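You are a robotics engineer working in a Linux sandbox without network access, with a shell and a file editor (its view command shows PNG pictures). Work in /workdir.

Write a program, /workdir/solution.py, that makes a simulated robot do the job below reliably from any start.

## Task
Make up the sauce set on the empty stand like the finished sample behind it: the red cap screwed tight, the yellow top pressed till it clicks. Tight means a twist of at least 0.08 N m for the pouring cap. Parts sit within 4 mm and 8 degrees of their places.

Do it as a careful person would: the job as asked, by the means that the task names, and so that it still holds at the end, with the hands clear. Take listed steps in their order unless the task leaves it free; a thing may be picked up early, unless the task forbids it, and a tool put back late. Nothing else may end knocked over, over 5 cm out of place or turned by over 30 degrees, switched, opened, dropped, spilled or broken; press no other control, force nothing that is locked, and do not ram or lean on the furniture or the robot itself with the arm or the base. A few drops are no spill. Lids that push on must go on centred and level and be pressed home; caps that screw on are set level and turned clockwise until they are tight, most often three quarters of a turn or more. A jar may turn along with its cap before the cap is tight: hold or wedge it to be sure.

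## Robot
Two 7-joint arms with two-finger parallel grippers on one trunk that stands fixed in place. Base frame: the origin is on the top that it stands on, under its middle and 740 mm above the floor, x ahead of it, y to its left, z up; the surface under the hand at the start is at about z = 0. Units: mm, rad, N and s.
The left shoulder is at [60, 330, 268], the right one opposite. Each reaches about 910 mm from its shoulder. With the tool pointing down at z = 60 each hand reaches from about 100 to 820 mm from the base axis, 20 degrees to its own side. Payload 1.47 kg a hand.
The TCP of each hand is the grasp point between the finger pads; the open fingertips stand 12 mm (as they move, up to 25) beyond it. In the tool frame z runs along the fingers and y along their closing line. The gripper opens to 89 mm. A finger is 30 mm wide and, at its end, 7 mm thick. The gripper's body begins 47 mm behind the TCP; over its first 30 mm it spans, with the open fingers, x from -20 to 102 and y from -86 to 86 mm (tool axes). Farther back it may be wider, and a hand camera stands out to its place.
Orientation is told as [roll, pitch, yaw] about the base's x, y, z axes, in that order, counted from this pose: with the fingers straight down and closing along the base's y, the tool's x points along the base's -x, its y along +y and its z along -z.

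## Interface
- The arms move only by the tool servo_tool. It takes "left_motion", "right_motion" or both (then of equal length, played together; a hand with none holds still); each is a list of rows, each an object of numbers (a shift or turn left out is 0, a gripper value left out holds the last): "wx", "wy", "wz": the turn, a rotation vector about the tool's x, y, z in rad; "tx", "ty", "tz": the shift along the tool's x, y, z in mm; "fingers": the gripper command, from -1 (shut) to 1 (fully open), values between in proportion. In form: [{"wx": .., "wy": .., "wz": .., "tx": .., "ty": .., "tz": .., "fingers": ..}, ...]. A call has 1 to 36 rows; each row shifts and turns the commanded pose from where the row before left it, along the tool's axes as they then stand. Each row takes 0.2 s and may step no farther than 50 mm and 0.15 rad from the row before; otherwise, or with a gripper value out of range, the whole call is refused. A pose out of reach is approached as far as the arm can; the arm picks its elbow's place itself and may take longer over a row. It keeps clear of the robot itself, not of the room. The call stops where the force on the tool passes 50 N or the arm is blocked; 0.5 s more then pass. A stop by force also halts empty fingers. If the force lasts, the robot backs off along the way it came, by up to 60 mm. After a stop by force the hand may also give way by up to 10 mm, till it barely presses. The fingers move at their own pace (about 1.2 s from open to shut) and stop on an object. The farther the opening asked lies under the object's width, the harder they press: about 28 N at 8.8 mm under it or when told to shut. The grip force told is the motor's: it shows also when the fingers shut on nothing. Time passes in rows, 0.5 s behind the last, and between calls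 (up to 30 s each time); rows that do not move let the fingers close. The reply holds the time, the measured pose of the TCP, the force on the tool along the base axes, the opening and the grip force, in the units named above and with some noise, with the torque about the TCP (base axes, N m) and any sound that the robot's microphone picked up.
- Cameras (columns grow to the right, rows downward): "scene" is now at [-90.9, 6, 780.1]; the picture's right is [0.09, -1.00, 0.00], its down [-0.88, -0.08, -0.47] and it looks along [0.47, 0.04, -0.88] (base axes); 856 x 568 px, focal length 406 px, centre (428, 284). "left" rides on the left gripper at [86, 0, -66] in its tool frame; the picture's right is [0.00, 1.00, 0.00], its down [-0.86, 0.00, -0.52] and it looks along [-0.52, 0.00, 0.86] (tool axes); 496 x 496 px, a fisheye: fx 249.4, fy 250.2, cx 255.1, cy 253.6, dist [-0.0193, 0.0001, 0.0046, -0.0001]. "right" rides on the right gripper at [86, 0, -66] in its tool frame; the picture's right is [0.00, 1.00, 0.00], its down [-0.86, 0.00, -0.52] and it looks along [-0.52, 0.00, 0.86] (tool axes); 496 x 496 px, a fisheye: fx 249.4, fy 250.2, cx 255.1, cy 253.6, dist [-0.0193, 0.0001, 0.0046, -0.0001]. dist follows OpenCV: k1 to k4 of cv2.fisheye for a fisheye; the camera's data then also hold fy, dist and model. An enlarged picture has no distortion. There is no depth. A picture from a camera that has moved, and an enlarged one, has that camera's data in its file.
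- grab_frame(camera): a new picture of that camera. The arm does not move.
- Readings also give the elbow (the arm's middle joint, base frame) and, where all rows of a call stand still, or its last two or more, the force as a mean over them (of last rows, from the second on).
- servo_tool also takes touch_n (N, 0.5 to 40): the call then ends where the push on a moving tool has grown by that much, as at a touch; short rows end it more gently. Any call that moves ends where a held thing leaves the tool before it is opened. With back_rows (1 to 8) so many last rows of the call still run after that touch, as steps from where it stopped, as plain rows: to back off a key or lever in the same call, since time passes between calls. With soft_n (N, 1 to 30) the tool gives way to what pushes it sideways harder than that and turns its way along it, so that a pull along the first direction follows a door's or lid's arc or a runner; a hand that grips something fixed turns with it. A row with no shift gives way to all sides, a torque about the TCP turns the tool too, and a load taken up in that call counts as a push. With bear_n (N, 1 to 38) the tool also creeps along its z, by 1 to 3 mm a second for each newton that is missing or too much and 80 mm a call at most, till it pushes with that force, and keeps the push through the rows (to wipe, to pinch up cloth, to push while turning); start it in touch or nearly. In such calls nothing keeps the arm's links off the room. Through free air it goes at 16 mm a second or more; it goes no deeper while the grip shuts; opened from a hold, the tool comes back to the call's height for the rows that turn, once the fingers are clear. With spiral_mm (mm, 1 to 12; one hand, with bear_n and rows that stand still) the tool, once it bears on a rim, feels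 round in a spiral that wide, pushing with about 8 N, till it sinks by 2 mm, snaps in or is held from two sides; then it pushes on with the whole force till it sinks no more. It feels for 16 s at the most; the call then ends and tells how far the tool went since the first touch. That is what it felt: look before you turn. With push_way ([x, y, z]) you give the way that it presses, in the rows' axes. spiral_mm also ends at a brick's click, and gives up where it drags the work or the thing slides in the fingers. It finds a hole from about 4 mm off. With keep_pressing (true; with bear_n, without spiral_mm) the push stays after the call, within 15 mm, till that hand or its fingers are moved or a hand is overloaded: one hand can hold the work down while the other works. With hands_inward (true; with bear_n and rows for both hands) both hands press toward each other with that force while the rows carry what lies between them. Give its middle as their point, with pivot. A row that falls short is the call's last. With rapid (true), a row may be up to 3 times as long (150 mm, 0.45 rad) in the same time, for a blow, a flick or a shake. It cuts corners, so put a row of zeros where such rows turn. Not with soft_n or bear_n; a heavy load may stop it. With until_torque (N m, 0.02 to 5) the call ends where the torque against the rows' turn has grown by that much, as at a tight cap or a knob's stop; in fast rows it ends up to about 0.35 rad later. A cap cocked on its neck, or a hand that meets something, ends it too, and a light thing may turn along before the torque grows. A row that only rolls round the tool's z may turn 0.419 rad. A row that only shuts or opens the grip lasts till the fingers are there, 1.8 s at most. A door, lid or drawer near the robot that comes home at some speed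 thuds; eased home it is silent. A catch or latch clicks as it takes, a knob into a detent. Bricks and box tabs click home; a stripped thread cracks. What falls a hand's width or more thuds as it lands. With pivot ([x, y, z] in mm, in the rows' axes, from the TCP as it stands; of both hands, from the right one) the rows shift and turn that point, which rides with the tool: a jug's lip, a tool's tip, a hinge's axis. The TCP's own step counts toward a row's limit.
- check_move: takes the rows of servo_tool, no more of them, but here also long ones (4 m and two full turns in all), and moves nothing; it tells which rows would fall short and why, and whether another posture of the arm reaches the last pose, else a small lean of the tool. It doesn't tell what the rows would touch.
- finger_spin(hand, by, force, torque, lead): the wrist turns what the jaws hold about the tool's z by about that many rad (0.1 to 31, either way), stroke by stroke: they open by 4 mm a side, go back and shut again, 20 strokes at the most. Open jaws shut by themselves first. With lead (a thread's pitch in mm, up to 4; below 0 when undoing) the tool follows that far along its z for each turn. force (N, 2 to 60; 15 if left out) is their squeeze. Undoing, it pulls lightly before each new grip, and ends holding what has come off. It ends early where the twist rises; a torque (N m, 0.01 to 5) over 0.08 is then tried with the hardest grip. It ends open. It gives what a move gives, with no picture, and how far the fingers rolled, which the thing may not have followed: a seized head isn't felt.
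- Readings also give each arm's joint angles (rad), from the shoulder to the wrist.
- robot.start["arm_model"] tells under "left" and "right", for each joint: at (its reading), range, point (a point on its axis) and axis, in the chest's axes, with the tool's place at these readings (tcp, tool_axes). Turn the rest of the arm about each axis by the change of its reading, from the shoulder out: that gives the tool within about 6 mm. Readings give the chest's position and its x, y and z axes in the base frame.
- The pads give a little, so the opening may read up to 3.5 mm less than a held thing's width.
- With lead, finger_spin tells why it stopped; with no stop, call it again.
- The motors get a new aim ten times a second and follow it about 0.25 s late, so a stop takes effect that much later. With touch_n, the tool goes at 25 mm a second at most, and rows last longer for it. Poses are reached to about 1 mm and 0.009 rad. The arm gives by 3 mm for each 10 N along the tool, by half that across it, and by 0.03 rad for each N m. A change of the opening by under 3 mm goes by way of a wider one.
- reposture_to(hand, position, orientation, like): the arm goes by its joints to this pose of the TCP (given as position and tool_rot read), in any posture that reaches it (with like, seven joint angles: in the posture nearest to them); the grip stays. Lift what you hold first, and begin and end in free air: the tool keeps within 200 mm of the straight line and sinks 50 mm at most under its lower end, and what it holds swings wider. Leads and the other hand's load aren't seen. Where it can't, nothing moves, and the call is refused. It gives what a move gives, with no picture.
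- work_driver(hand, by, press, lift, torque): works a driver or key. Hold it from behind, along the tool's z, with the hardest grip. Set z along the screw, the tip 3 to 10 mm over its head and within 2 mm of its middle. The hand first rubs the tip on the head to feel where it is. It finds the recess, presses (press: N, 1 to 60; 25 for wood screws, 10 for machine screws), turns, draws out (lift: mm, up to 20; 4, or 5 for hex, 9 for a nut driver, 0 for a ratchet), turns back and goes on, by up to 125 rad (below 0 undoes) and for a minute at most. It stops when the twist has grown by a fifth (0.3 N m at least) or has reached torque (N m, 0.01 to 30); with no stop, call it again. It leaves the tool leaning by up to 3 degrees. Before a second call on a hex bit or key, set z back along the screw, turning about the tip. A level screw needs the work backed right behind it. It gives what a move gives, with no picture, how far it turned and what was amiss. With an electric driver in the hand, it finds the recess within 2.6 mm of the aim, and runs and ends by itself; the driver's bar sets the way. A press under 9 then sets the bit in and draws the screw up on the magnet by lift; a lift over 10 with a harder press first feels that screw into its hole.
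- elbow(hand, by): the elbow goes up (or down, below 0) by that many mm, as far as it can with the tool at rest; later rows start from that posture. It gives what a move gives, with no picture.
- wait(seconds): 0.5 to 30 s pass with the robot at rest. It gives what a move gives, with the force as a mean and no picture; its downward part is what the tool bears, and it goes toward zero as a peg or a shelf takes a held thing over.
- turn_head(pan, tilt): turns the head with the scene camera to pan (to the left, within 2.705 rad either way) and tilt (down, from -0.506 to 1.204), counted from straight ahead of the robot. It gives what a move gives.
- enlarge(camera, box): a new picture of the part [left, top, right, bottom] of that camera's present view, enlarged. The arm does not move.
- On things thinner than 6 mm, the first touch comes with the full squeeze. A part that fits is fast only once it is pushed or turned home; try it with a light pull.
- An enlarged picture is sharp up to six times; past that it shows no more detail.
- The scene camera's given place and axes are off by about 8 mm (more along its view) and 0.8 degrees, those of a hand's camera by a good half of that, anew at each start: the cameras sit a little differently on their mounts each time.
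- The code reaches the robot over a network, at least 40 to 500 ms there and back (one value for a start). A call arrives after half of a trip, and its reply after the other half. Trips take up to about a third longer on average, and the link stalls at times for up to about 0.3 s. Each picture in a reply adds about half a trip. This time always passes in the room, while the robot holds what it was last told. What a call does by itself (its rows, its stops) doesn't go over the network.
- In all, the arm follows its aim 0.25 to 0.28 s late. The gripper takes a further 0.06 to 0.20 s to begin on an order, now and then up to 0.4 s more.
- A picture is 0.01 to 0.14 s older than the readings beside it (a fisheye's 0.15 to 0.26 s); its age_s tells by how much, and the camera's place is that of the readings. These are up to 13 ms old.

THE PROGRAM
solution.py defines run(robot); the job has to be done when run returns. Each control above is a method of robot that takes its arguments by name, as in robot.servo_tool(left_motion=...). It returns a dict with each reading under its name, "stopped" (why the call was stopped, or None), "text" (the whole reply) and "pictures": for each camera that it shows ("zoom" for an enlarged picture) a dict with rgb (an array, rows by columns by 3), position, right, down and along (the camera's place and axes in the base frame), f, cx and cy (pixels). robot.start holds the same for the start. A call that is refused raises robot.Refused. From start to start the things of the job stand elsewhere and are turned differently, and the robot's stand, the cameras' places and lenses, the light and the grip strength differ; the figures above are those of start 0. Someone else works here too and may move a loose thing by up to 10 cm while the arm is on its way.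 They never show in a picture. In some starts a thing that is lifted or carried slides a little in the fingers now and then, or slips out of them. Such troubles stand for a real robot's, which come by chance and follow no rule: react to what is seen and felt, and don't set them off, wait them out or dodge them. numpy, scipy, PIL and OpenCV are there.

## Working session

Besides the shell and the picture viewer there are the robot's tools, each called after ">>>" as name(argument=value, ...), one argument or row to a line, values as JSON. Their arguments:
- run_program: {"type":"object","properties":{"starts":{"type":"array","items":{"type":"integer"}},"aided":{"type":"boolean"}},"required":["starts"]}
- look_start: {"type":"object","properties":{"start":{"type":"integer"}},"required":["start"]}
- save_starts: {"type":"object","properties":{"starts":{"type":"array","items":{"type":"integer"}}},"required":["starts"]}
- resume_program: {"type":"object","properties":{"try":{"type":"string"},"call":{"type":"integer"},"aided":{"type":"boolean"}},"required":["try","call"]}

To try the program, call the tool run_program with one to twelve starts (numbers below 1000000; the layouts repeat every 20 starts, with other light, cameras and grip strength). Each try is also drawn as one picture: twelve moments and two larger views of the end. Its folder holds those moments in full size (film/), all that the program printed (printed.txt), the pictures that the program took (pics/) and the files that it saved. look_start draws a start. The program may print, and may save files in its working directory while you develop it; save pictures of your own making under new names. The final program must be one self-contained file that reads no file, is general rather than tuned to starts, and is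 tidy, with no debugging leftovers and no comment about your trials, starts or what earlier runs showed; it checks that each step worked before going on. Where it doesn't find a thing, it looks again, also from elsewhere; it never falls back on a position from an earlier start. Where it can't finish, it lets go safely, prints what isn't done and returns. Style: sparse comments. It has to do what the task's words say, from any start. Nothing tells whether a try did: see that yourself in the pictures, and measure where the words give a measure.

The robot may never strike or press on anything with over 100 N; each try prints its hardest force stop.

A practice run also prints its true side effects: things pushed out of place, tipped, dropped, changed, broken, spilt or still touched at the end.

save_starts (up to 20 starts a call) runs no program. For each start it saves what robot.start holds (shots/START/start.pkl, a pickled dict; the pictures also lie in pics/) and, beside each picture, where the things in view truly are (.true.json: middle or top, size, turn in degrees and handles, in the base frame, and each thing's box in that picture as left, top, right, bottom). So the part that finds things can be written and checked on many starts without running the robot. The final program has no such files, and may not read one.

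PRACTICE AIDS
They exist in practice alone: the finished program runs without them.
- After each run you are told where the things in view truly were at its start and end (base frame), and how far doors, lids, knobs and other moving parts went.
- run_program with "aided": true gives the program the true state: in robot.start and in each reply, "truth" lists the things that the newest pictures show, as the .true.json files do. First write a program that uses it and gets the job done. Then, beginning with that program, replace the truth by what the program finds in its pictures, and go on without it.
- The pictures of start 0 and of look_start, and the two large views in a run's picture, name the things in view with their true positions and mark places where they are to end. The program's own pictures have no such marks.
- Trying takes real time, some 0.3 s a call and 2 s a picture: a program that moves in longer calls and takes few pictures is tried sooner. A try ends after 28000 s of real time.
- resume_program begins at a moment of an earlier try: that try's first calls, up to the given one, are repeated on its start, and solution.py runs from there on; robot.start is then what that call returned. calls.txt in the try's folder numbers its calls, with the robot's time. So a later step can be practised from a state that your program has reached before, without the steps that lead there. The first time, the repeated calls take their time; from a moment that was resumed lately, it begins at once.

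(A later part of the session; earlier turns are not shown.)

```bash
cd /workdir; cat src/c_robot.py src/d_table.py
```

```text
# ---------------------------------------------------------------- the robot

DOWN = frame(turn=(0, np.pi, 0))
HIGH = 250


def tool(position, heading, tilt=0.0):
    """A tool pose: the hand camera lies towards `heading`; `tilt` swings the fingertips that way."""
    return upright(position, heading + np.pi) @ frame(turn=(0, tilt, 0)) @ DOWN


def heading_of(pose):
    return wrap(yaw_of(pose) + np.pi)


def tip_length(opening):
    """How far the fingertips stand beyond the TCP; they swing on 55 mm links."""
    return np.sqrt(55 ** 2 - (opening / 2 - 9) ** 2) - 30


def fingertips_at(point, heading, tilt, opening):
    return tool(point, heading, tilt) @ frame((0, 0, -tip_length(opening)))


@lru_cache
def gripper(opening):
    """The hand as boxes in the tool frame."""
    y, z = opening / 2, tip_length(opening)
    finger = [(15, y, y + 7.5, z - 40, z), (8, y + 5, y + 12, z - 50, z - 5), (14, y, y + 21, z - 54, z - 38),
              (8, y + 15, y + 35, z - 70, z - 48), (8, 45, min(y + 49, 87), z - 100, z - 58)]
    camera = frame((90, 0, -82), (0, -0.543, 0))
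    return Shape(*[box(-x, x, *sorted((side * y0, side * y1)), z0, z1, step=9.0)
                   for x, y0, y1, z0, z1 in finger for side in (1, -1)],
                 box(-25, 32, -52, 52, -90, -47, step=12.0), box(-38, 38, -53, 53, -180, -90, step=15.0),
                 box(-57, -30, -22, 22, -122, -80, step=12.0), box(-50, 50, -50, 50, -300, -180, step=20.0),
                 box(-14, 14, -15, 15, -14, 14, pose=camera, step=9.0),
                 box(-70, -14, -7, 7, -12, 4, pose=camera, step=12.0))


MAST = Shape(plain((52, 0), (52, 42), (40, 42), (40, 90), (22, 90), (22, 800)), box(-90, 70, -25, 25, 85, 104))
PEDESTAL = Shape(plain((64, 0), (64, 15), (52, 15), (52, 150), (57, 150), (57, 400)))


def rows_needed(path, step):
    pieces = [inv(path(share)) @ path(share + 0.1) for share in np.arange(10) / 10]
    return int(10 * max(max(norm(m[:3, 3]) / step, norm(turn_of(m)) / 0.135) for m in pieces)) + 1


class Rig:
    """The link to the robot and its newest readings."""

    def __init__(self, robot):
        self.robot, self.now, self.sounds = robot, robot.start, ''

    def call(self, control, **arguments):
        try:
            reply = getattr(self.robot, control)(**arguments)
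        except self.robot.Refused as refusal:
            raise Trouble(f'{control} was refused: {refusal}') from None
        if 'left_position' in reply:
            self.now = reply
        self.sounds += str(reply.get('heard', ''))
        return reply


class Arm:
    def __init__(self, rig, side):
        self.rig, self.side, self.outward = rig, side, 1 if side == 'left' else -1
        start = rig.robot.start
        model, chest = start['arm_model'][side], np.array(start['chest position'])
        self.zero, self.limits = np.array(model['at']), np.array(model['range'])
        self.pivots, self.axes = np.array(model['point']) + chest, unit(np.array(model['axis']))
        self.home = frame(np.array(model['tcp']) + chest)
        self.home[:3, :3] = np.array(model['tool_axes']).T
        self.base = self.pivots[0] * [1, 1, 0]
        self.lens, self.lens_held = Camera(start['pictures'][side]), self.pose
        self.fix, self.calibrated, self.parked, self.width = np.eye(4), False, False, 0

    def reading(self, name):
        return np.array(self.rig.now[f'{self.side}_{name}'], float)

    @property
    def pose(self):
        roll, pitch, yaw = self.reading('tool_rot')
        return upright(self.reading('position'), yaw) @ frame(turn=(0, pitch, 0)) @ frame(turn=(roll, 0, 0)) @ DOWN

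    @property
    def opening(self):
        return float(self.reading('opening'))

    def hand(self):
        return gripper(round(self.opening)), self.pose

    def bearing(self, pose):
        return np.arctan2(pose[1, 3] - self.base[1], pose[0, 3] - self.base[0])

    def forward(self, joints):
        chain, pivots, axes = np.eye(4), [], []
        for pivot, axis, angle in zip(self.pivots, self.axes, joints - self.zero):
            pivots.append(apply(chain, pivot))
            axes.append(chain[:3, :3] @ axis)
            step = frame(turn=axis * angle)
            step[:3, 3] = pivot - step[:3, :3] @ pivot
            chain = chain @ step
        return chain @ self.home, np.array(pivots), np.array(axes)

    def posture(self, pose):
        """Joint angles for a pose with the elbow up and the wrist unflipped, or None."""
        bearing, sign = self.bearing(pose @ frame((0, 0, -245))), np.sign(self.axes[0, 2])
        joints = np.array([sign * bearing, -0.3, 0, 2.2, 0, 1.2, -sign * wrap(heading_of(pose) - bearing)])
        ease = np.array([1, 1, 0.4, 1, 0.5, 1, 1])
        for _ in range(40):
            now, pivots, axes = self.forward(joints)
            error = np.r_[(pose[:3, 3] - now[:3, 3]) / 300, turn_of(pose @ inv(now))]
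            if abs(error).max() < 2e-3:
                return joints
            jacobian = np.vstack([np.cross(axes, now[:3, 3] - pivots).T / 300, axes.T]) * ease
            step = ease * (jacobian.T @ np.linalg.solve(jacobian @ jacobian.T + 2e-3 * np.eye(6), error))
            joints += step * min(1, 0.4 / abs(step).max())
        return None

    def spine(self, joints):
        """Points along the middle of the arm's links."""
        pivots = self.forward(joints)[1]
        return np.vstack([line(pivots[a], pivots[b], 20)[:, :3] for a, b in ((1, 3), (3, 4), (4, 6))])

    def strain(self, pose):
        """How awkward a pose is for the arm; infinite if it is out of reach."""
        joints = self.posture(pose)
        if joints is None:
            return np.inf
        margins = np.minimum(joints - self.limits[:, 0], self.limits[:, 1] - joints) * [1, 3, 1, 3, 1, 1, 1]
        margins[3] += 0.2
        wrist = apply(pose, np.array([0, 0, -150]))[:2]
        from_base, from_other = norm(wrist - self.base[:2]), norm(wrist - self.base[:2] * [1, -1])
        from_mast = norm(self.spine(joints)[:, :2], axis=1).min()
        if margins.min() < 0.25 or from_base < 110 or from_mast < 90:
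            return np.inf
        return (3 * max(0, 0.9 - margins.min()) + max(0, 175 - from_base) / 3 + max(0, 290 - from_other) / 8
                + max(0, 150 - from_mast) / 12 + 0.5 * abs(joints[[2, 4]]).sum()
                + max(0, -self.outward * pose[1, 3]) / 60)

    def over(self, pose, height=HIGH, room=200):
        """A pose at that height over another, but clear of the arm's own shoulder."""
        out = pose[:2, 3] - self.base[:2]
        return frame((*unit(out) * max(0, room - norm(out)), height - pose[2, 3])) @ pose

    def jump(self, pose, opening=89, splits=2):
        """Go by the joints to a pose in free air; this also undoes any drift of the elbow."""
        joints, m = self.posture(pose), pose @ DOWN
        if joints is None:
            raise Trouble('a pose is out of reach')
        angles = [np.arctan2(m[2, 1], m[2, 2]), -np.arcsin(m[2, 0]), np.arctan2(m[1, 0], m[0, 0])]
        self.parked = False
        try:
            reply = self.rig.call('reposture_to', hand=self.side, position=pose[:3, 3].tolist(),
                                  orientation=[float(a) for a in angles], like=joints.tolist())
        except Trouble:
            if not splits:
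                raise
            log('split jump', self.side, self.pose[:3, 3], pose[:3, 3])
            for share in (0.5, 1):
                self.jump(self.path(pose, around=True)(share), opening, splits - 1)
            return
        if reply['stopped'] or norm(self.pose[:3, 3] - pose[:3, 3]) > 15:
            raise Trouble(f'the {self.side} arm did not arrive: {reply["stopped"]}')
        if abs(self.opening - opening) > 2:
            self.fingers(opening)

    def park(self):
        if not self.parked:
            self.rise()
            way = self.outward * 0.9
            self.jump(tool(self.base + [380 * np.cos(way), 380 * np.sin(way), 290], way))
            self.parked = True

    def rows(self, poses):
        steps = [inv(a) @ b for a, b in zip([self.pose] + poses, poses)]
        keys = 'tx', 'ty', 'tz', 'wx', 'wy', 'wz'
        return [dict(zip(keys, np.r_[step[:3, 3], turn_of(step)].tolist())) for step in steps]

    def servo(self, rows, **options):
        """Play rows. Only a call that is told to feel for something may stop early."""
        self.parked = False
        for i in range(0, len(rows), 36):
            reply = self.rig.call('servo_tool', **{f'{self.side}_motion': rows[i:i + 36]}, **options)
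            if any('out of reach' in key for key in reply):
                raise Trouble(f'the {self.side} arm fell short')
            if reply['stopped']:
                if not options:
                    raise Trouble(reply['stopped'])
                break
        return reply

    def can_follow(self, poses):
        reply = self.rig.call('check_move', **{f'{self.side}_motion': self.rows(poses)})
        return not any('fall short' in key for key in reply)

    def path(self, target, around=False, start=None):
        """Poses from here to the target by a share from 0 to 1: straight, or around the arm's base."""
        start = self.pose if start is None else start
        if around:
            bearings = [self.bearing(pose) for pose in (start, target)]
            headings = [b + wrap(heading_of(pose) - b) for b, pose in zip(bearings, (start, target))]
            reaches = [norm(pose[:2, 3] - self.base[:2]) for pose in (start, target)]
        else:
            headings = heading_of(start) + np.array([0, wrap(heading_of(target) - heading_of(start))])
        leans = [upright((0, 0, 0), -h) @ frame(-pose[:3, 3]) @ pose for h, pose in zip(headings, (start, target))]
        swing = turn_of(inv(leans[0]) @ leans[1])

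        def at(share):
            mix = [1 - share, share]
            position = np.dot(mix, [start[:3, 3], target[:3, 3]])
            if around:
                bearing = np.dot(mix, bearings)
                position[:2] = self.base[:2] + np.dot(mix, reaches) * np.array([np.cos(bearing), np.sin(bearing)])
            return upright(position, np.dot(mix, headings)) @ leans[0] @ frame(turn=swing * share)
        return at

    def move(self, target, around=False, step=36, **options):
        at = self.path(target, around)
        count = rows_needed(at, step)
        weights = [1] * count if options or count == 1 else [0.4] + [1] * count + [0.5, 0.15]
        rows = self.rows([at(s) for s in np.cumsum(weights) / sum(weights)])
        return self.servo(rows if options else rows + [{}], **options)

    def feel(self, target, force=4.0, step=5):
        """Move until a touch; tells whether there was one."""
        return bool(self.move(target, step=step, touch_n=force)['stopped'])

    def settle(self, target, point=np.zeros(3), within=0.45):
        """Move until a point that rides with the tool is where the target puts it."""
        for _ in range(6):
            if norm((apply(target, point) - apply(self.pose, point)) * [1, 1, 0.4]) < within:
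                break
            self.move(target)

    def rise(self):
        """Go up into free air, away from the arm's own shoulder."""
        for height in (150, HIGH):
            pose = self.pose
            if pose[2, 3] < height - 15:
                ways = [at_height(pose, height)] * (height < HIGH) + [self.over(pose, height, room) for room in (200, 330)]
                self.move(next((way for way in ways if self.can_follow([way])), ways[0]))

    def fingers(self, opening):
        self.servo([{'fingers': float(np.clip(opening / 44.5 - 1, -1, 1))}])

    def grip(self, width):
        self.width = width
        self.fingers(width - 12)
        return self.gripping()

    def loaded(self):
        return self.reading('grip_force') > 8 and self.opening > 2

    def gripping(self):
        return self.loaded() and -4.5 < self.opening - self.width < 3

    def look(self, centre=None, radius=None):
        """A picture of the hand's camera, enlarged if a ball to look at is given."""
        if centre is None:
            picture = self.rig.call('grab_frame', camera=self.side)['pictures'][self.side]
        else:
            self.lens.mount(inv(self.lens.given) @ self.pose @ inv(self.lens_held) @ self.lens.given @ self.fix)
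            ball = centre + radius * np.vstack([self.lens.inward[:2, :3], -self.lens.inward[:2, :3]])
            picture = self.rig.call('enlarge', camera=self.side, box=self.lens.box(ball))['pictures']['zoom']
        return View(picture, self.fix, [self.hand()])


# ---------------------------------------------------------------- what is on the table

# The merit that a find must have; tall things come first, since they hide low ones.
TRUST = {'stand': 0.45, 'sample': 0.4, 'holder': 0.3, 'bottle': 0.36, 'tin': 0.45, 'pot': 0.45, 'picks': 0.42,
         'lid': 0.5, 'cap': 0.48, 'top': 0.5}
UNDER = {'lid': 'pot', 'cap': 'bottle', 'top': 'tin'}
# Heights above its home at which a part's foot meets the rim, and at which it comes to rest.
SEATS = {**dict.fromkeys(HOMES, (20, 0)), 'lid': (7, 0), 'cap': (13, 6), 'top': (9, 2)}


def misturn(name, pose, home):
    """How far a part is turned from its home, where that can be seen."""
    return wrap(yaw_of(pose) - yaw_of(home), np.pi) if name in ('tin', 'sign') else 0.0


class Table:
    """Where the things are. A rider keeps its place on its carrier; a part that is astray may lie in any way."""

    def __init__(self, arms):
        self.poses, self.last, self.astray = {}, {}, set()
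        self.riders = {'sign': ('holder', frame((0, 0, 8))), 'card': ('sample', frame((250, 0, 0)))}
        self.fixtures = [(MAST, np.eye(4))] + [(PEDESTAL, frame(arm.base)) for arm in arms]

    def pose(self, name):
        if name not in self.riders:
            return self.poses.get(name)
        carrier, offset = self.riders[name]
        return self.poses[carrier] @ offset if carrier in self.poses else None

    def put(self, name, pose, carrier=None):
        self.forget(name)
        if carrier:
            self.riders[name] = carrier, inv(self.poses[carrier]) @ pose
        else:
            self.poses[name] = pose

    def forget(self, name):
        if self.pose(name) is not None:
            self.last[name] = self.pose(name)
        self.poses.pop(name, None)
        self.riders.pop(name, None)

    def lose(self, name, near):
        self.forget(name)
        self.last[name] = near
        self.astray.add(name)

    def enter(self, name, pose):
        """Note how a part was found: in its place, standing on the table, or otherwise."""
        home = self.home(name)
        gap, rest, plumb = (pose - home)[2, 3], SEATS[name][1], upright(pose[:3, 3], yaw_of(pose))
        self.astray.discard(name)
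        if (apart(pose, home) < 3 and -3 < gap < rest + 3 and lean_of(pose) < rad(7)
                and abs(misturn(name, pose, home)) < rad(5)):
            self.put(name, at_height(plumb, home[2, 3] + np.clip(gap, 0, rest)), 'stand')
        elif SHAPES[name].round and lean_of(pose) < rad(9) and abs(pose[2, 3]) < 3:
            self.put(name, at_height(plumb, 0))
        else:
            self.put(name, pose)
            self.astray.add(name)

    def carrier(self, name):
        return self.riders.get(name, (None,))[0]

    def load(self, carrier):
        return [name for name in self.riders if self.carrier(name) == carrier]

    def things(self, *without):
        return [(SHAPES[name], self.pose(name)) for name in SHAPES if name not in without and self.pose(name) is not None]

    def bodies(self, *without):
        return self.fixtures + self.things(*without)

    def home(self, name):
        if name in UNDER and UNDER[name] in self.load('stand'):
            return self.pose(UNDER[name]) @ inv(HOMES[UNDER[name]]) @ HOMES[name]
        return self.poses['stand'] @ HOMES[name]

    def loose(self):
        return [name for name in TRUST if name not in self.riders and name not in self.astray
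                and (name != 'holder' or self.load(name))]

    def missing(self):
        return [name for name in self.loose() if name not in self.poses]

    def review(self, view, names=None, farthest=540):
        """Bring the loose things up to date with a wide picture."""
        for name in names or self.loose():
            shape, known = SHAPES['signpost' if name == 'holder' else name], self.poses.get(name)
            others, found = self.bodies(name, *self.load(name)), []
            if known is not None:
                if view.exposure(shape, known, others) < 0.8 or norm(known[:3, 3] - view.eye) > farthest:
                    continue
                found = [judge(view, shape, known, self.bodies(name) if name == 'stand' else others)]
            if not found or found[0][0] < TRUST[name]:
                step = 5 if shape.round else 10
                places = level(grid(np.arange(30, 640, step), span(520, step)), 0)
                found += candidates(view, shape, places[norm(places - view.eye, axis=1) < farthest], others)
            merit, pose = max(found, key=first, default=(0, None))
            if merit > TRUST[name]:
                self.poses[name] = pose
            elif known is not None and found[0][0] < 0.6 * TRUST[name]:
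                self.forget(name)
```

```bash
cd /workdir; sed -n 1,360p src/e_job.py
```

```text
# ---------------------------------------------------------------- the job

NAMES = {'tin': 'spice tin', 'bottle': 'sauce bottle', 'pot': 'mustard pot', 'picks': 'toothpick pot',
         'lid': 'mustard lid', 'cap': 'red cap', 'top': 'yellow top', 'sign': 'table sign', 'stand': 'stand'}
# Height of the fingertips above the part's foot, and its width there.
GRIPS = {'tin': (25, 36), 'bottle': (25, 48), 'pot': (25, 40), 'picks': (25, 28), 'lid': (14, 14), 'cap': (3, 34),
         'top': (2, 37), 'sign': (82, 6)}
STEPS = 'tin', 'bottle', 'pot', 'picks', 'lid', 'cap', 'screw', 'top', 'click', 'sign'
NEEDS = {**UNDER, 'screw': 'cap', 'click': 'top'}
HEADINGS = np.arange(24) * rad(15)
ZONES = level(grid([170, 430], span(390, 130)[::2]), 0)
SPARE, PITCH = 18, 3.0


def middle(name, pose):
    return apply(pose, SHAPES[name].middle)


def fallen(pose):
    return lean_of(pose) > 0.7


def grip_width(name, pose):
    if not fallen(pose):
        return GRIPS[name][1]
    across = unit(np.cross(pose[:3, 2], [0, 0, 1]))
    return round(2 * SHAPES[name].radius if SHAPES[name].round else np.ptp(points_of([(SHAPES[name], pose)]) @ across))


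def grasps(name, pose, tilt):
    """Tool poses that hold a part: from its upper end, or from above and across it if it has fallen."""
    shape, width = SHAPES[name], grip_width(name, pose)
    pad, back = np.array([0, 0, GRIPS[name][0] + 10]), frame((0, 0, 10 - tip_length(width)))
    if not fallen(pose):
        return [pose @ tool(pad + [0, 0, 15 * abs(np.sin(tilt))], heading, tilt) @ back
                for heading in (HEADINGS if shape.round else (0, np.pi))]
    headings = np.arctan2(pose[1, 2], pose[0, 2]) + (HEADINGS if lean_of(pose) > 2.95 else np.array([0, np.pi]))
    poses = [tool(apply(pose, shape.middle if shape.round else pad), heading, tilt) @ back for heading in headings]
    return [raised(grasp, max(0, 1 - lowest([(gripper(width), grasp)])) + lift)
            for grasp in poses for lift in ((0, 12) if width < 12 else (0,))]


def clearing(name, pose, grasp, width):
    """How far a hand has to rise from its grasp to be well above the part."""
    return points_of([(SHAPES[name], pose)])[:, 2].max() - apply(grasp, np.array([0, 0, tip_length(width)]))[2] + 25


class Job:
    def __init__(self, robot):
        self.rig = Rig(robot)
        self.arms = [Arm(self.rig, side) for side in ('left', 'right')]
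        self.table = Table(self.arms)
        self.finished, self.given_up, self.tried = set(), set(), []
        self.head = self.held = self.source = None

    # -- looking

    def go_over(self, arm, pose, opening=89):
        """Bring one hand high over a pose, the other out of its way, and look around."""
        for other in self.arms:
            if other is not arm:
                other.park()
        arm.rise()
        arm.jump(arm.over(pose), opening)
        if arm.calibrated:
            self.table.review(arm.look())

    def head_view(self, points):
        return View(self.rig.call('enlarge', camera='scene', box=self.head.box(points))['pictures']['zoom'])

    def look_from_head(self):
        for arm in self.arms:
            arm.park()
        for pan, tilt in ((0, 1.1), (0.25, 0.95), (-0.25, 1.2)):
            self.rig.call('turn_head', pan=pan, tilt=tilt)
            self.rig.call('wait', seconds=0.5)
            self.head = Camera(self.rig.call('grab_frame', camera='scene')['pictures']['scene'])
            self.table.review(self.head_view(grid([100, 660], [-300, 300], [0, 120])), ('stand', 'sample'), np.inf)
            if 'stand' in self.table.poses:
                return
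        raise Trouble('the empty stand is not to be seen')

    def watch(self, arm, busy, place):
        """Bring a hand to where its camera sees the face of a sign that the other hand has at that place."""
        links, obstacles = busy.spine(busy.reading('joint angles')), [busy.hand()] + self.table.fixtures
        poses = [tool(apply(at_height(place, HIGH), 200 * np.array([np.sin(a), np.cos(a), 0])), yaw_of(place) - a + flip)
                 for a in grid([0, np.pi], span(0.5, 0.5)).sum(1) for flip in (0, np.pi)]
        for pose in sorted(poses, key=arm.strain):
            if (arm.strain(pose) < np.inf and clearance([(gripper(40), pose)], obstacles) > 30
                    and norm(arm.spine(arm.posture(pose))[:, None] - links, axis=2).min() > 150):
                return arm.jump(pose, 40)
        raise Trouble('there is no room to look at the table sign')

    def front_view(self, arm, extra):
        """A close picture of the sign's place from the head, or from the idle hand if the head sees it edge on."""
        shape, stand, home = SHAPES['stand'], self.table.poses['stand'], self.table.home('sign')
        idle, others = self.arms[arm is self.arms[0]], self.table.bodies('stand') + [arm.hand()] + extra
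        if abs(unit(self.head.eye - home[:3, 3]) @ home[:3, 1]) > 0.3:
            view = self.head_view(apply(stand, grid([-160, 160], [-75, 75], [0, 110])))
        else:
            if idle.parked:
                self.watch(idle, arm, home)
            view = idle.look(middle('sign', home), 120)
        seen = fit_standing(view, shape, stand, 30, others, 0.03)[0]
        seen, support = refine([view], shape, seen, (20, 20, 20, 0.02, 0.02, 0.02), others)
        log('front', support, (seen - stand)[:3, 3], np.degrees(turn_of(seen @ inv(stand))))
        if support < 0.4:
            raise Trouble('the stand is not to be seen from the front')
        view.mount(inv(view.given) @ stand @ inv(seen) @ inv(view.inward))
        return view

    def calibrate(self, arm):
        """Find how the hand's camera really sits, from several views of the stand."""
        stand = self.table.poses['stand']
        bearing, close, wide = arm.bearing(stand), [], []
        for offset, turn in (((0, 0, HIGH), 0), ((10, 50, 175), 1.9), ((-20, -50, 175), 0.2), ((30, 0, 215), -1.9)):
            pose = tool(stand[:3, 3] + offset, bearing + turn)
            arm.move(pose, around=True) if close else self.go_over(arm, pose)
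            wide.append(arm.look())
            close.append(arm.look(middle('stand', stand), 140))
        fix, stand, support = fit_mount(close, SHAPES['stand'], stand)
        if support < 0.55 or norm(fix[:3, 3]) > 25:
            self.table.forget('stand')
            raise Trouble(f'the {arm.side} camera could not be set by the stand')
        arm.fix, arm.calibrated, self.table.poses['stand'] = fix, True, stand
        for view in wide[::-1]:
            view.mount(fix)
            self.table.review(view)

    def search(self):
        """Look from more and more places until nothing is missing."""
        for x, y, heading in ((300, 330, 0.5), (210, 100, 0.3), (430, 180, -0.6), (230, 200, -2.0), (330, 440, 1.8)):
            for arm in self.arms:
                if self.table.missing():
                    self.go_over(arm, tool((x, y * arm.outward, HIGH), heading * arm.outward))

    def views_of(self, centre, radius):
        """Enlarged pictures of a place from up to three sides."""
        def stations(arm):
            poses = [arm.over(tool(centre + 90 * np.array([np.cos(heading), np.sin(heading), 0]), heading))
                     for heading in arm.bearing(frame(centre)) + span(2.1, 0.3)]
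            return arm, [pose for pose in poses if arm.strain(pose) < 8]

        arm, poses = max(map(stations, self.arms[::1 if centre[1] > 0 else -1]), key=lambda option: len(option[1]))
        views = []
        for pose in (poses[0], poses[len(poses) // 2], poses[-1]) if len(poses) > 2 else ():
            self.go_over(arm, pose)
            views.append(arm.look(centre, radius))
        return views

    def locate(self, name):
        """Look for a part that may lie in any way, first where it was last."""
        table, shape = self.table, SHAPES[name]
        table.forget(name)
        near = middle(name, table.last.get(name, table.home(name))) * [1, 1, 0]
        for centre in [near] + sorted(ZONES, key=lambda zone: norm(zone - near)):
            for radius, step, heights, trust in ((180, 8, np.arange(4, 110, 8), 0.2), (15, 3, span(15, 3), 0.42)):
                views = self.views_of(centre, max(radius, 30 + 0.6 * shape.height))
                places = centre + grid(span(radius, step), span(radius, step), heights)
                merit, pose = hunt(views, shape, TINTS[name], places, step, table.bodies())
                log('hunt', name, radius, len(views), merit, merit and (middle(name, pose), np.degrees(lean_of(pose))))
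                if merit < trust:
                    break
                centre = middle(name, pose)
            else:
                return table.enter(name, self.labelled(views[1], name, pose))

    def get_ready(self, step):
        table = self.table
        for arm in self.arms:
            if not arm.calibrated:
                if 'stand' not in table.poses:
                    self.look_from_head()
                self.calibrate(arm)
        missing = set(table.missing())
        if missing - self.given_up or missing & {'stand', 'holder' if step == 'sign' else step}:
            self.search()
        if 'stand' not in table.poses:
            raise Trouble('the stand is not to be seen')
        for name in HOMES:
            unknown = table.pose(name) is None
            if (unknown or name in table.astray) if name == step else unknown and name in table.astray - self.given_up:
                self.locate(name)
        self.given_up = {name for name in SHAPES if table.pose(name) is None}
        if step in self.given_up:
            raise Trouble(f'the {NAMES[step]} is not to be seen')

    def measure(self, views, name, slack=(4, 4, 0, 0, 0, 0), extra=(), heights=None, trust=0.4):
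        """Fit a thing closely where it is believed to be, or at one of several heights there."""
        shape, pose, others = SHAPES[name], self.table.pose(name), self.table.bodies(name) + list(extra)
        if name in self.table.loose():
            pose = snap(views[0], shape, pose, 8, others=others)
        starts = [at_height(pose, z) for z in heights] if heights else [pose]
        pose, support = max((refine(views, shape, start, slack, others) for start in starts), key=second)
        log('measure', name, support, pose[:3, 3] - self.table.pose(name)[:3, 3], turn_of(pose @ inv(self.table.pose(name))))
        if support < trust:
            raise Trouble(f'the {NAMES[name]} is not where it was')
        return pose

    def measure_stand(self, view, extra=()):
        self.table.poses['stand'] = self.measure([view], 'stand', (2, 2, 0, 0, 0, 0.01), extra)

    def labelled(self, view, name, pose):
        """A part's pose, for the tin turned to where its label is."""
        faced = face_label(view, pose, self.table.bodies(name)) if name == 'tin' and not fallen(pose) else None
        if name == 'tin': log('label', faced is not None, faced is not None and np.degrees(yaw_of(faced)))
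        return pose if faced is None else faced

    def look_at(self, arm, name):
        """Take a close look at a part that is to be picked."""
        table, shape = self.table, SHAPES[name]
        view = arm.look(middle(name, table.pose(name)), max(45, 0.7 * shape.height))
        if table.carrier(name) == 'holder':
            holder = fit_standing(view, SHAPES['signpost'], table.poses['holder'], 8, table.bodies('holder', name))[0]
            table.poses['holder'] = holder
        pose = self.measure([view], name, (4, 4, 0, 0, 0, 0) if shape.round else (1, 1, 0, 0.01, 0.01, 0.03))
        table.put(name, self.labelled(view, name, pose), table.carrier(name))
        return table.pose(name)

    # -- planning

    def cost(self, arm, pose, opening, obstacles):
        """How awkward and how cramped it is to come down to a pose; what was tried before costs more."""
        cost = arm.strain(pose) + 0.5 * arm.strain(arm.over(pose))
        if cost == np.inf:
            return cost
        hand = [(gripper(opening), pose)]
        gap = min(clearance(hand, obstacles), clearance([(gripper(opening), raised(pose, 50))], self.table.fixtures))
        if gap < 2 or points_of(hand)[:, 2].min() < 0:
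            return np.inf
        return cost + 30 / gap + sum(1 + 3 * (norm(turn_of(inv(tried) @ pose)) < 0.3)
                                     for other, tried in self.tried if other is arm and apart(pose, tried) < 40)

    def best_drop(self, arm, name, hold, width):
        """The cheapest tool pose that has a part at its home, as (cost, pose)."""
        home = raised(self.table.home(name), SEATS[name][1])
        drops = [home @ upright((0, 0, 0), turn) @ inv(hold)
                 for turn in ((0, np.pi) if name in ('tin', 'sign') else HEADINGS)]
        obstacles = self.table.bodies(name, 'stand', UNDER.get(name))
        return min(((self.cost(arm, drop, width + 12, obstacles), drop) for drop in drops), key=first)

    def best_rest(self, arm, name, hold, width):
        """The cheapest tool pose that has a round part on a free spot, as upright as may be, as (cost, pose)."""
        shape, obstacles = SHAPES[name], self.table.bodies(name)
        near = self.table.poses[name] if name in self.table.poses else arm.pose
        spots = level(grid(np.arange(160, 480, 35), span(385, 35)), 5)
        room = distances(spots, obstacles, 130) - shape.radius
        effort = norm(spots[:, :2] - near[:2, 3], axis=1) / 100 + 150 / np.maximum(room, 1)
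        best = np.inf, None
        for tilt in {np.clip(np.arctan2(hold[0, 2], -hold[2, 2]), -most, 1.2) for most in (0.62, 0.87)}:
            for i in np.argsort(effort)[:12:3]:
                for heading in HEADINGS[::2]:
                    rest = tool((0, 0, 0), heading, tilt) @ hold
                    rest = frame(spots[i] - middle(name, rest)) @ rest
                    rest, cost = raised(rest, -lowest([(shape, rest)])), effort[i] + 40 * lean_of(rest)
                    if cost < best[0] and room[i] > 20:
                        drop = rest @ inv(hold)
                        best = min(best, (cost + self.cost(arm, drop, width + 12, obstacles), drop), key=first)
        return best

    def best_grasp(self, name, plan):
        """The hand and its pose that are best for taking a part and for setting it down by the plan."""
        pose, obstacles = self.table.pose(name), self.table.bodies(name)
        width, best = grip_width(name, pose), (np.inf, None, None)
        for tilt in sorted(span(0.75 if SHAPES[name].round and not fallen(pose) else 1.1, 0.24), key=abs):
            for arm in self.arms if 6 * abs(tilt) < best[0] else ():
                options = [(self.cost(arm, grasp, width + SPARE, obstacles) + 6 * abs(tilt), grasp)
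                           for grasp in grasps(name, pose, tilt)]
                for cost, grasp in sorted(options, key=first)[:8 if name == 'tin' and not fallen(pose) else 2]:
                    if cost < best[0]:
                        best = min(best, (cost + plan(arm, name, inv(grasp) @ pose, width)[0], arm, grasp), key=first)
        log('grasp', name, best[0], width, best[1] and (best[1].side, np.degrees(heading_of(best[2])), lean_of(best[2] @ DOWN)))
        if best[0] == np.inf:
            raise Trouble(f'there is no room to grip the {NAMES[name]}')
        return best[1:]

    def route(self, arm, name, hold, width, start, target):
        """Tool poses from over one pose to over another that keep a part as low as is safe, even if it sags."""
        shape, things, at = SHAPES[name], self.table.things(name), arm.path(at_height(target, start[2, 3]), True, start)
        poses, sag = [at(share) for share in np.linspace(0, 1, rows_needed(at, 25) + 1)], shape.height - GRIPS[name][0]
        needs = [headroom([(gripper(width), pose), (shape, pose @ hold), (shape, raised(pose @ hold, -min(sag, 30)))], things)
                 for pose in poses]
        order = np.arange(len(poses))
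        lifts = (needs - 25 * np.maximum(abs(order - order[:, None]) - 1, 0)).max(1)
        return [raised(pose, lift) for pose, lift in zip(poses, lifts)]

    # -- picking and placing

    def pick(self, name, plan):
        table, (arm, grasp) = self.table, self.best_grasp(name, plan)
        planned = table.pose(name)
        hold, width = inv(grasp) @ planned, grip_width(name, planned)

        def aim(pose):
            """The planned grasp, moved along with the part."""
            if pose is None or 'stand' not in table.poses:
                raise Trouble(f'the {NAMES[name]} or the stand is gone from its place')
            turn = 0 if SHAPES[name].round else wrap(yaw_of(pose @ inv(planned)), np.pi)
            pad = np.array([0, 0, GRIPS[name][0] + 10])
            moved = upright(apply(pose, pad), turn) @ frame(-apply(planned, pad)) @ grasp
            moved = at_height(moved, grasp[2, 3])
            if apart(pose, planned) > 25 or self.cost(arm, moved, width + SPARE, table.bodies(name)) == np.inf:
                raise Trouble(f'the {NAMES[name]} or a thing beside it has moved')
            return moved

        self.tried.append((arm, grasp))
        self.go_over(arm, grasp, width + SPARE)
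        target, above = aim(table.pose(name)), clearing(name, planned, grasp, width)
        drop, hover = plan(arm, name, hold, width)[1], raised(target, max(above, 150 - target[2, 3]))
        way = [] if drop is None else self.route(arm, name, hold, width, target, drop)
        if not way or not arm.can_follow([hover, target, *way[:-1:3], way[-1], drop]):
            raise Trouble(f'the {arm.side} arm cannot take the {NAMES[name]} that way')
        arm.move(hover)
        table.review(arm.look())
        aim(table.pose(name))
        target = aim(self.look_at(arm, name))
        if plan(arm, name, inv(target) @ table.pose(name), width)[0] == np.inf:
            raise Trouble(f'the {NAMES[name]} could not be set down from that grip')
        for lift in (above, 0):
            if arm.feel(raised(target, lift), 3):
                raise Trouble(f'the hand touched something on its way to the {NAMES[name]}')
            target = aim(self.look_at(arm, name))
            arm.settle(raised(target, lift), within=0.8)
        if not arm.grip(width):
            table.lose(name, table.pose(name))
            raise Trouble(f'the {NAMES[name]} is not between the fingers')
        log('gripped', name, arm.opening, arm.reading('grip_force'))
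        self.source = self.look_at(arm, name)
        self.held = arm, name, inv(arm.pose) @ self.source
        table.lose(name, self.source)
        arm.move(raised(arm.pose, 25), step=12)

    def check_grip(self):
        arm, name, _ = self.held
        if not arm.gripping():
            raise Trouble(f'the {NAMES[name]} has slipped out of the fingers')

    def check_hold(self, view):
        """Measure how the part lies in the fingers: it may have slid or swung, but most likely has not."""
        arm, name, hold = self.held
        shape, others, was = SHAPES[name], self.table.bodies(), arm.pose @ hold
        axes = upright(arm.pose[:3, 3], yaw_of(arm.pose))
        between = axes @ frame(turn=(np.pi / 2, 0, 0))

        def fit(start, slack, doubt):
            pose, support = refine([view], shape, start, slack, others, axes, (2, 1.2, 0.8))
            return support - doubt - 0.004 * norm(middle(name, pose) - middle(name, was)), pose

        fits = [fit(was, (0.3, 0.7, 0.3, 0, 0, 0), 0), fit(snap(view, shape, was, 3, step=1), (0.5, 0.5, 0.3, 0, 0, 0), 0.02)]
        for slide in np.arange(0, shape.height - GRIPS[name][0], 5):
            fits.append(fit(snap(view, shape, raised(was, -slide), 4, (0,), others, between, 1), (1, 1, 1, 0, 0, 0), 0.03))
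        merit, pose = max(fits, key=first)
        for swing in span(0.24, 0.08) if merit < 0.65 else ():
            start = snap(view, shape, pose, 4, (swing,), others, between, 1)
            fits.append(fit(start, (1, 1, 1, 0.01, 0.05, 0), 0.12))
        merit, pose = max(fits, key=first)
        log('hold', name, merit, (pose - was)[:3, 3], np.degrees(lean_of(pose)), np.array([f[0] for f in fits]))
        if merit < 0.3:
```

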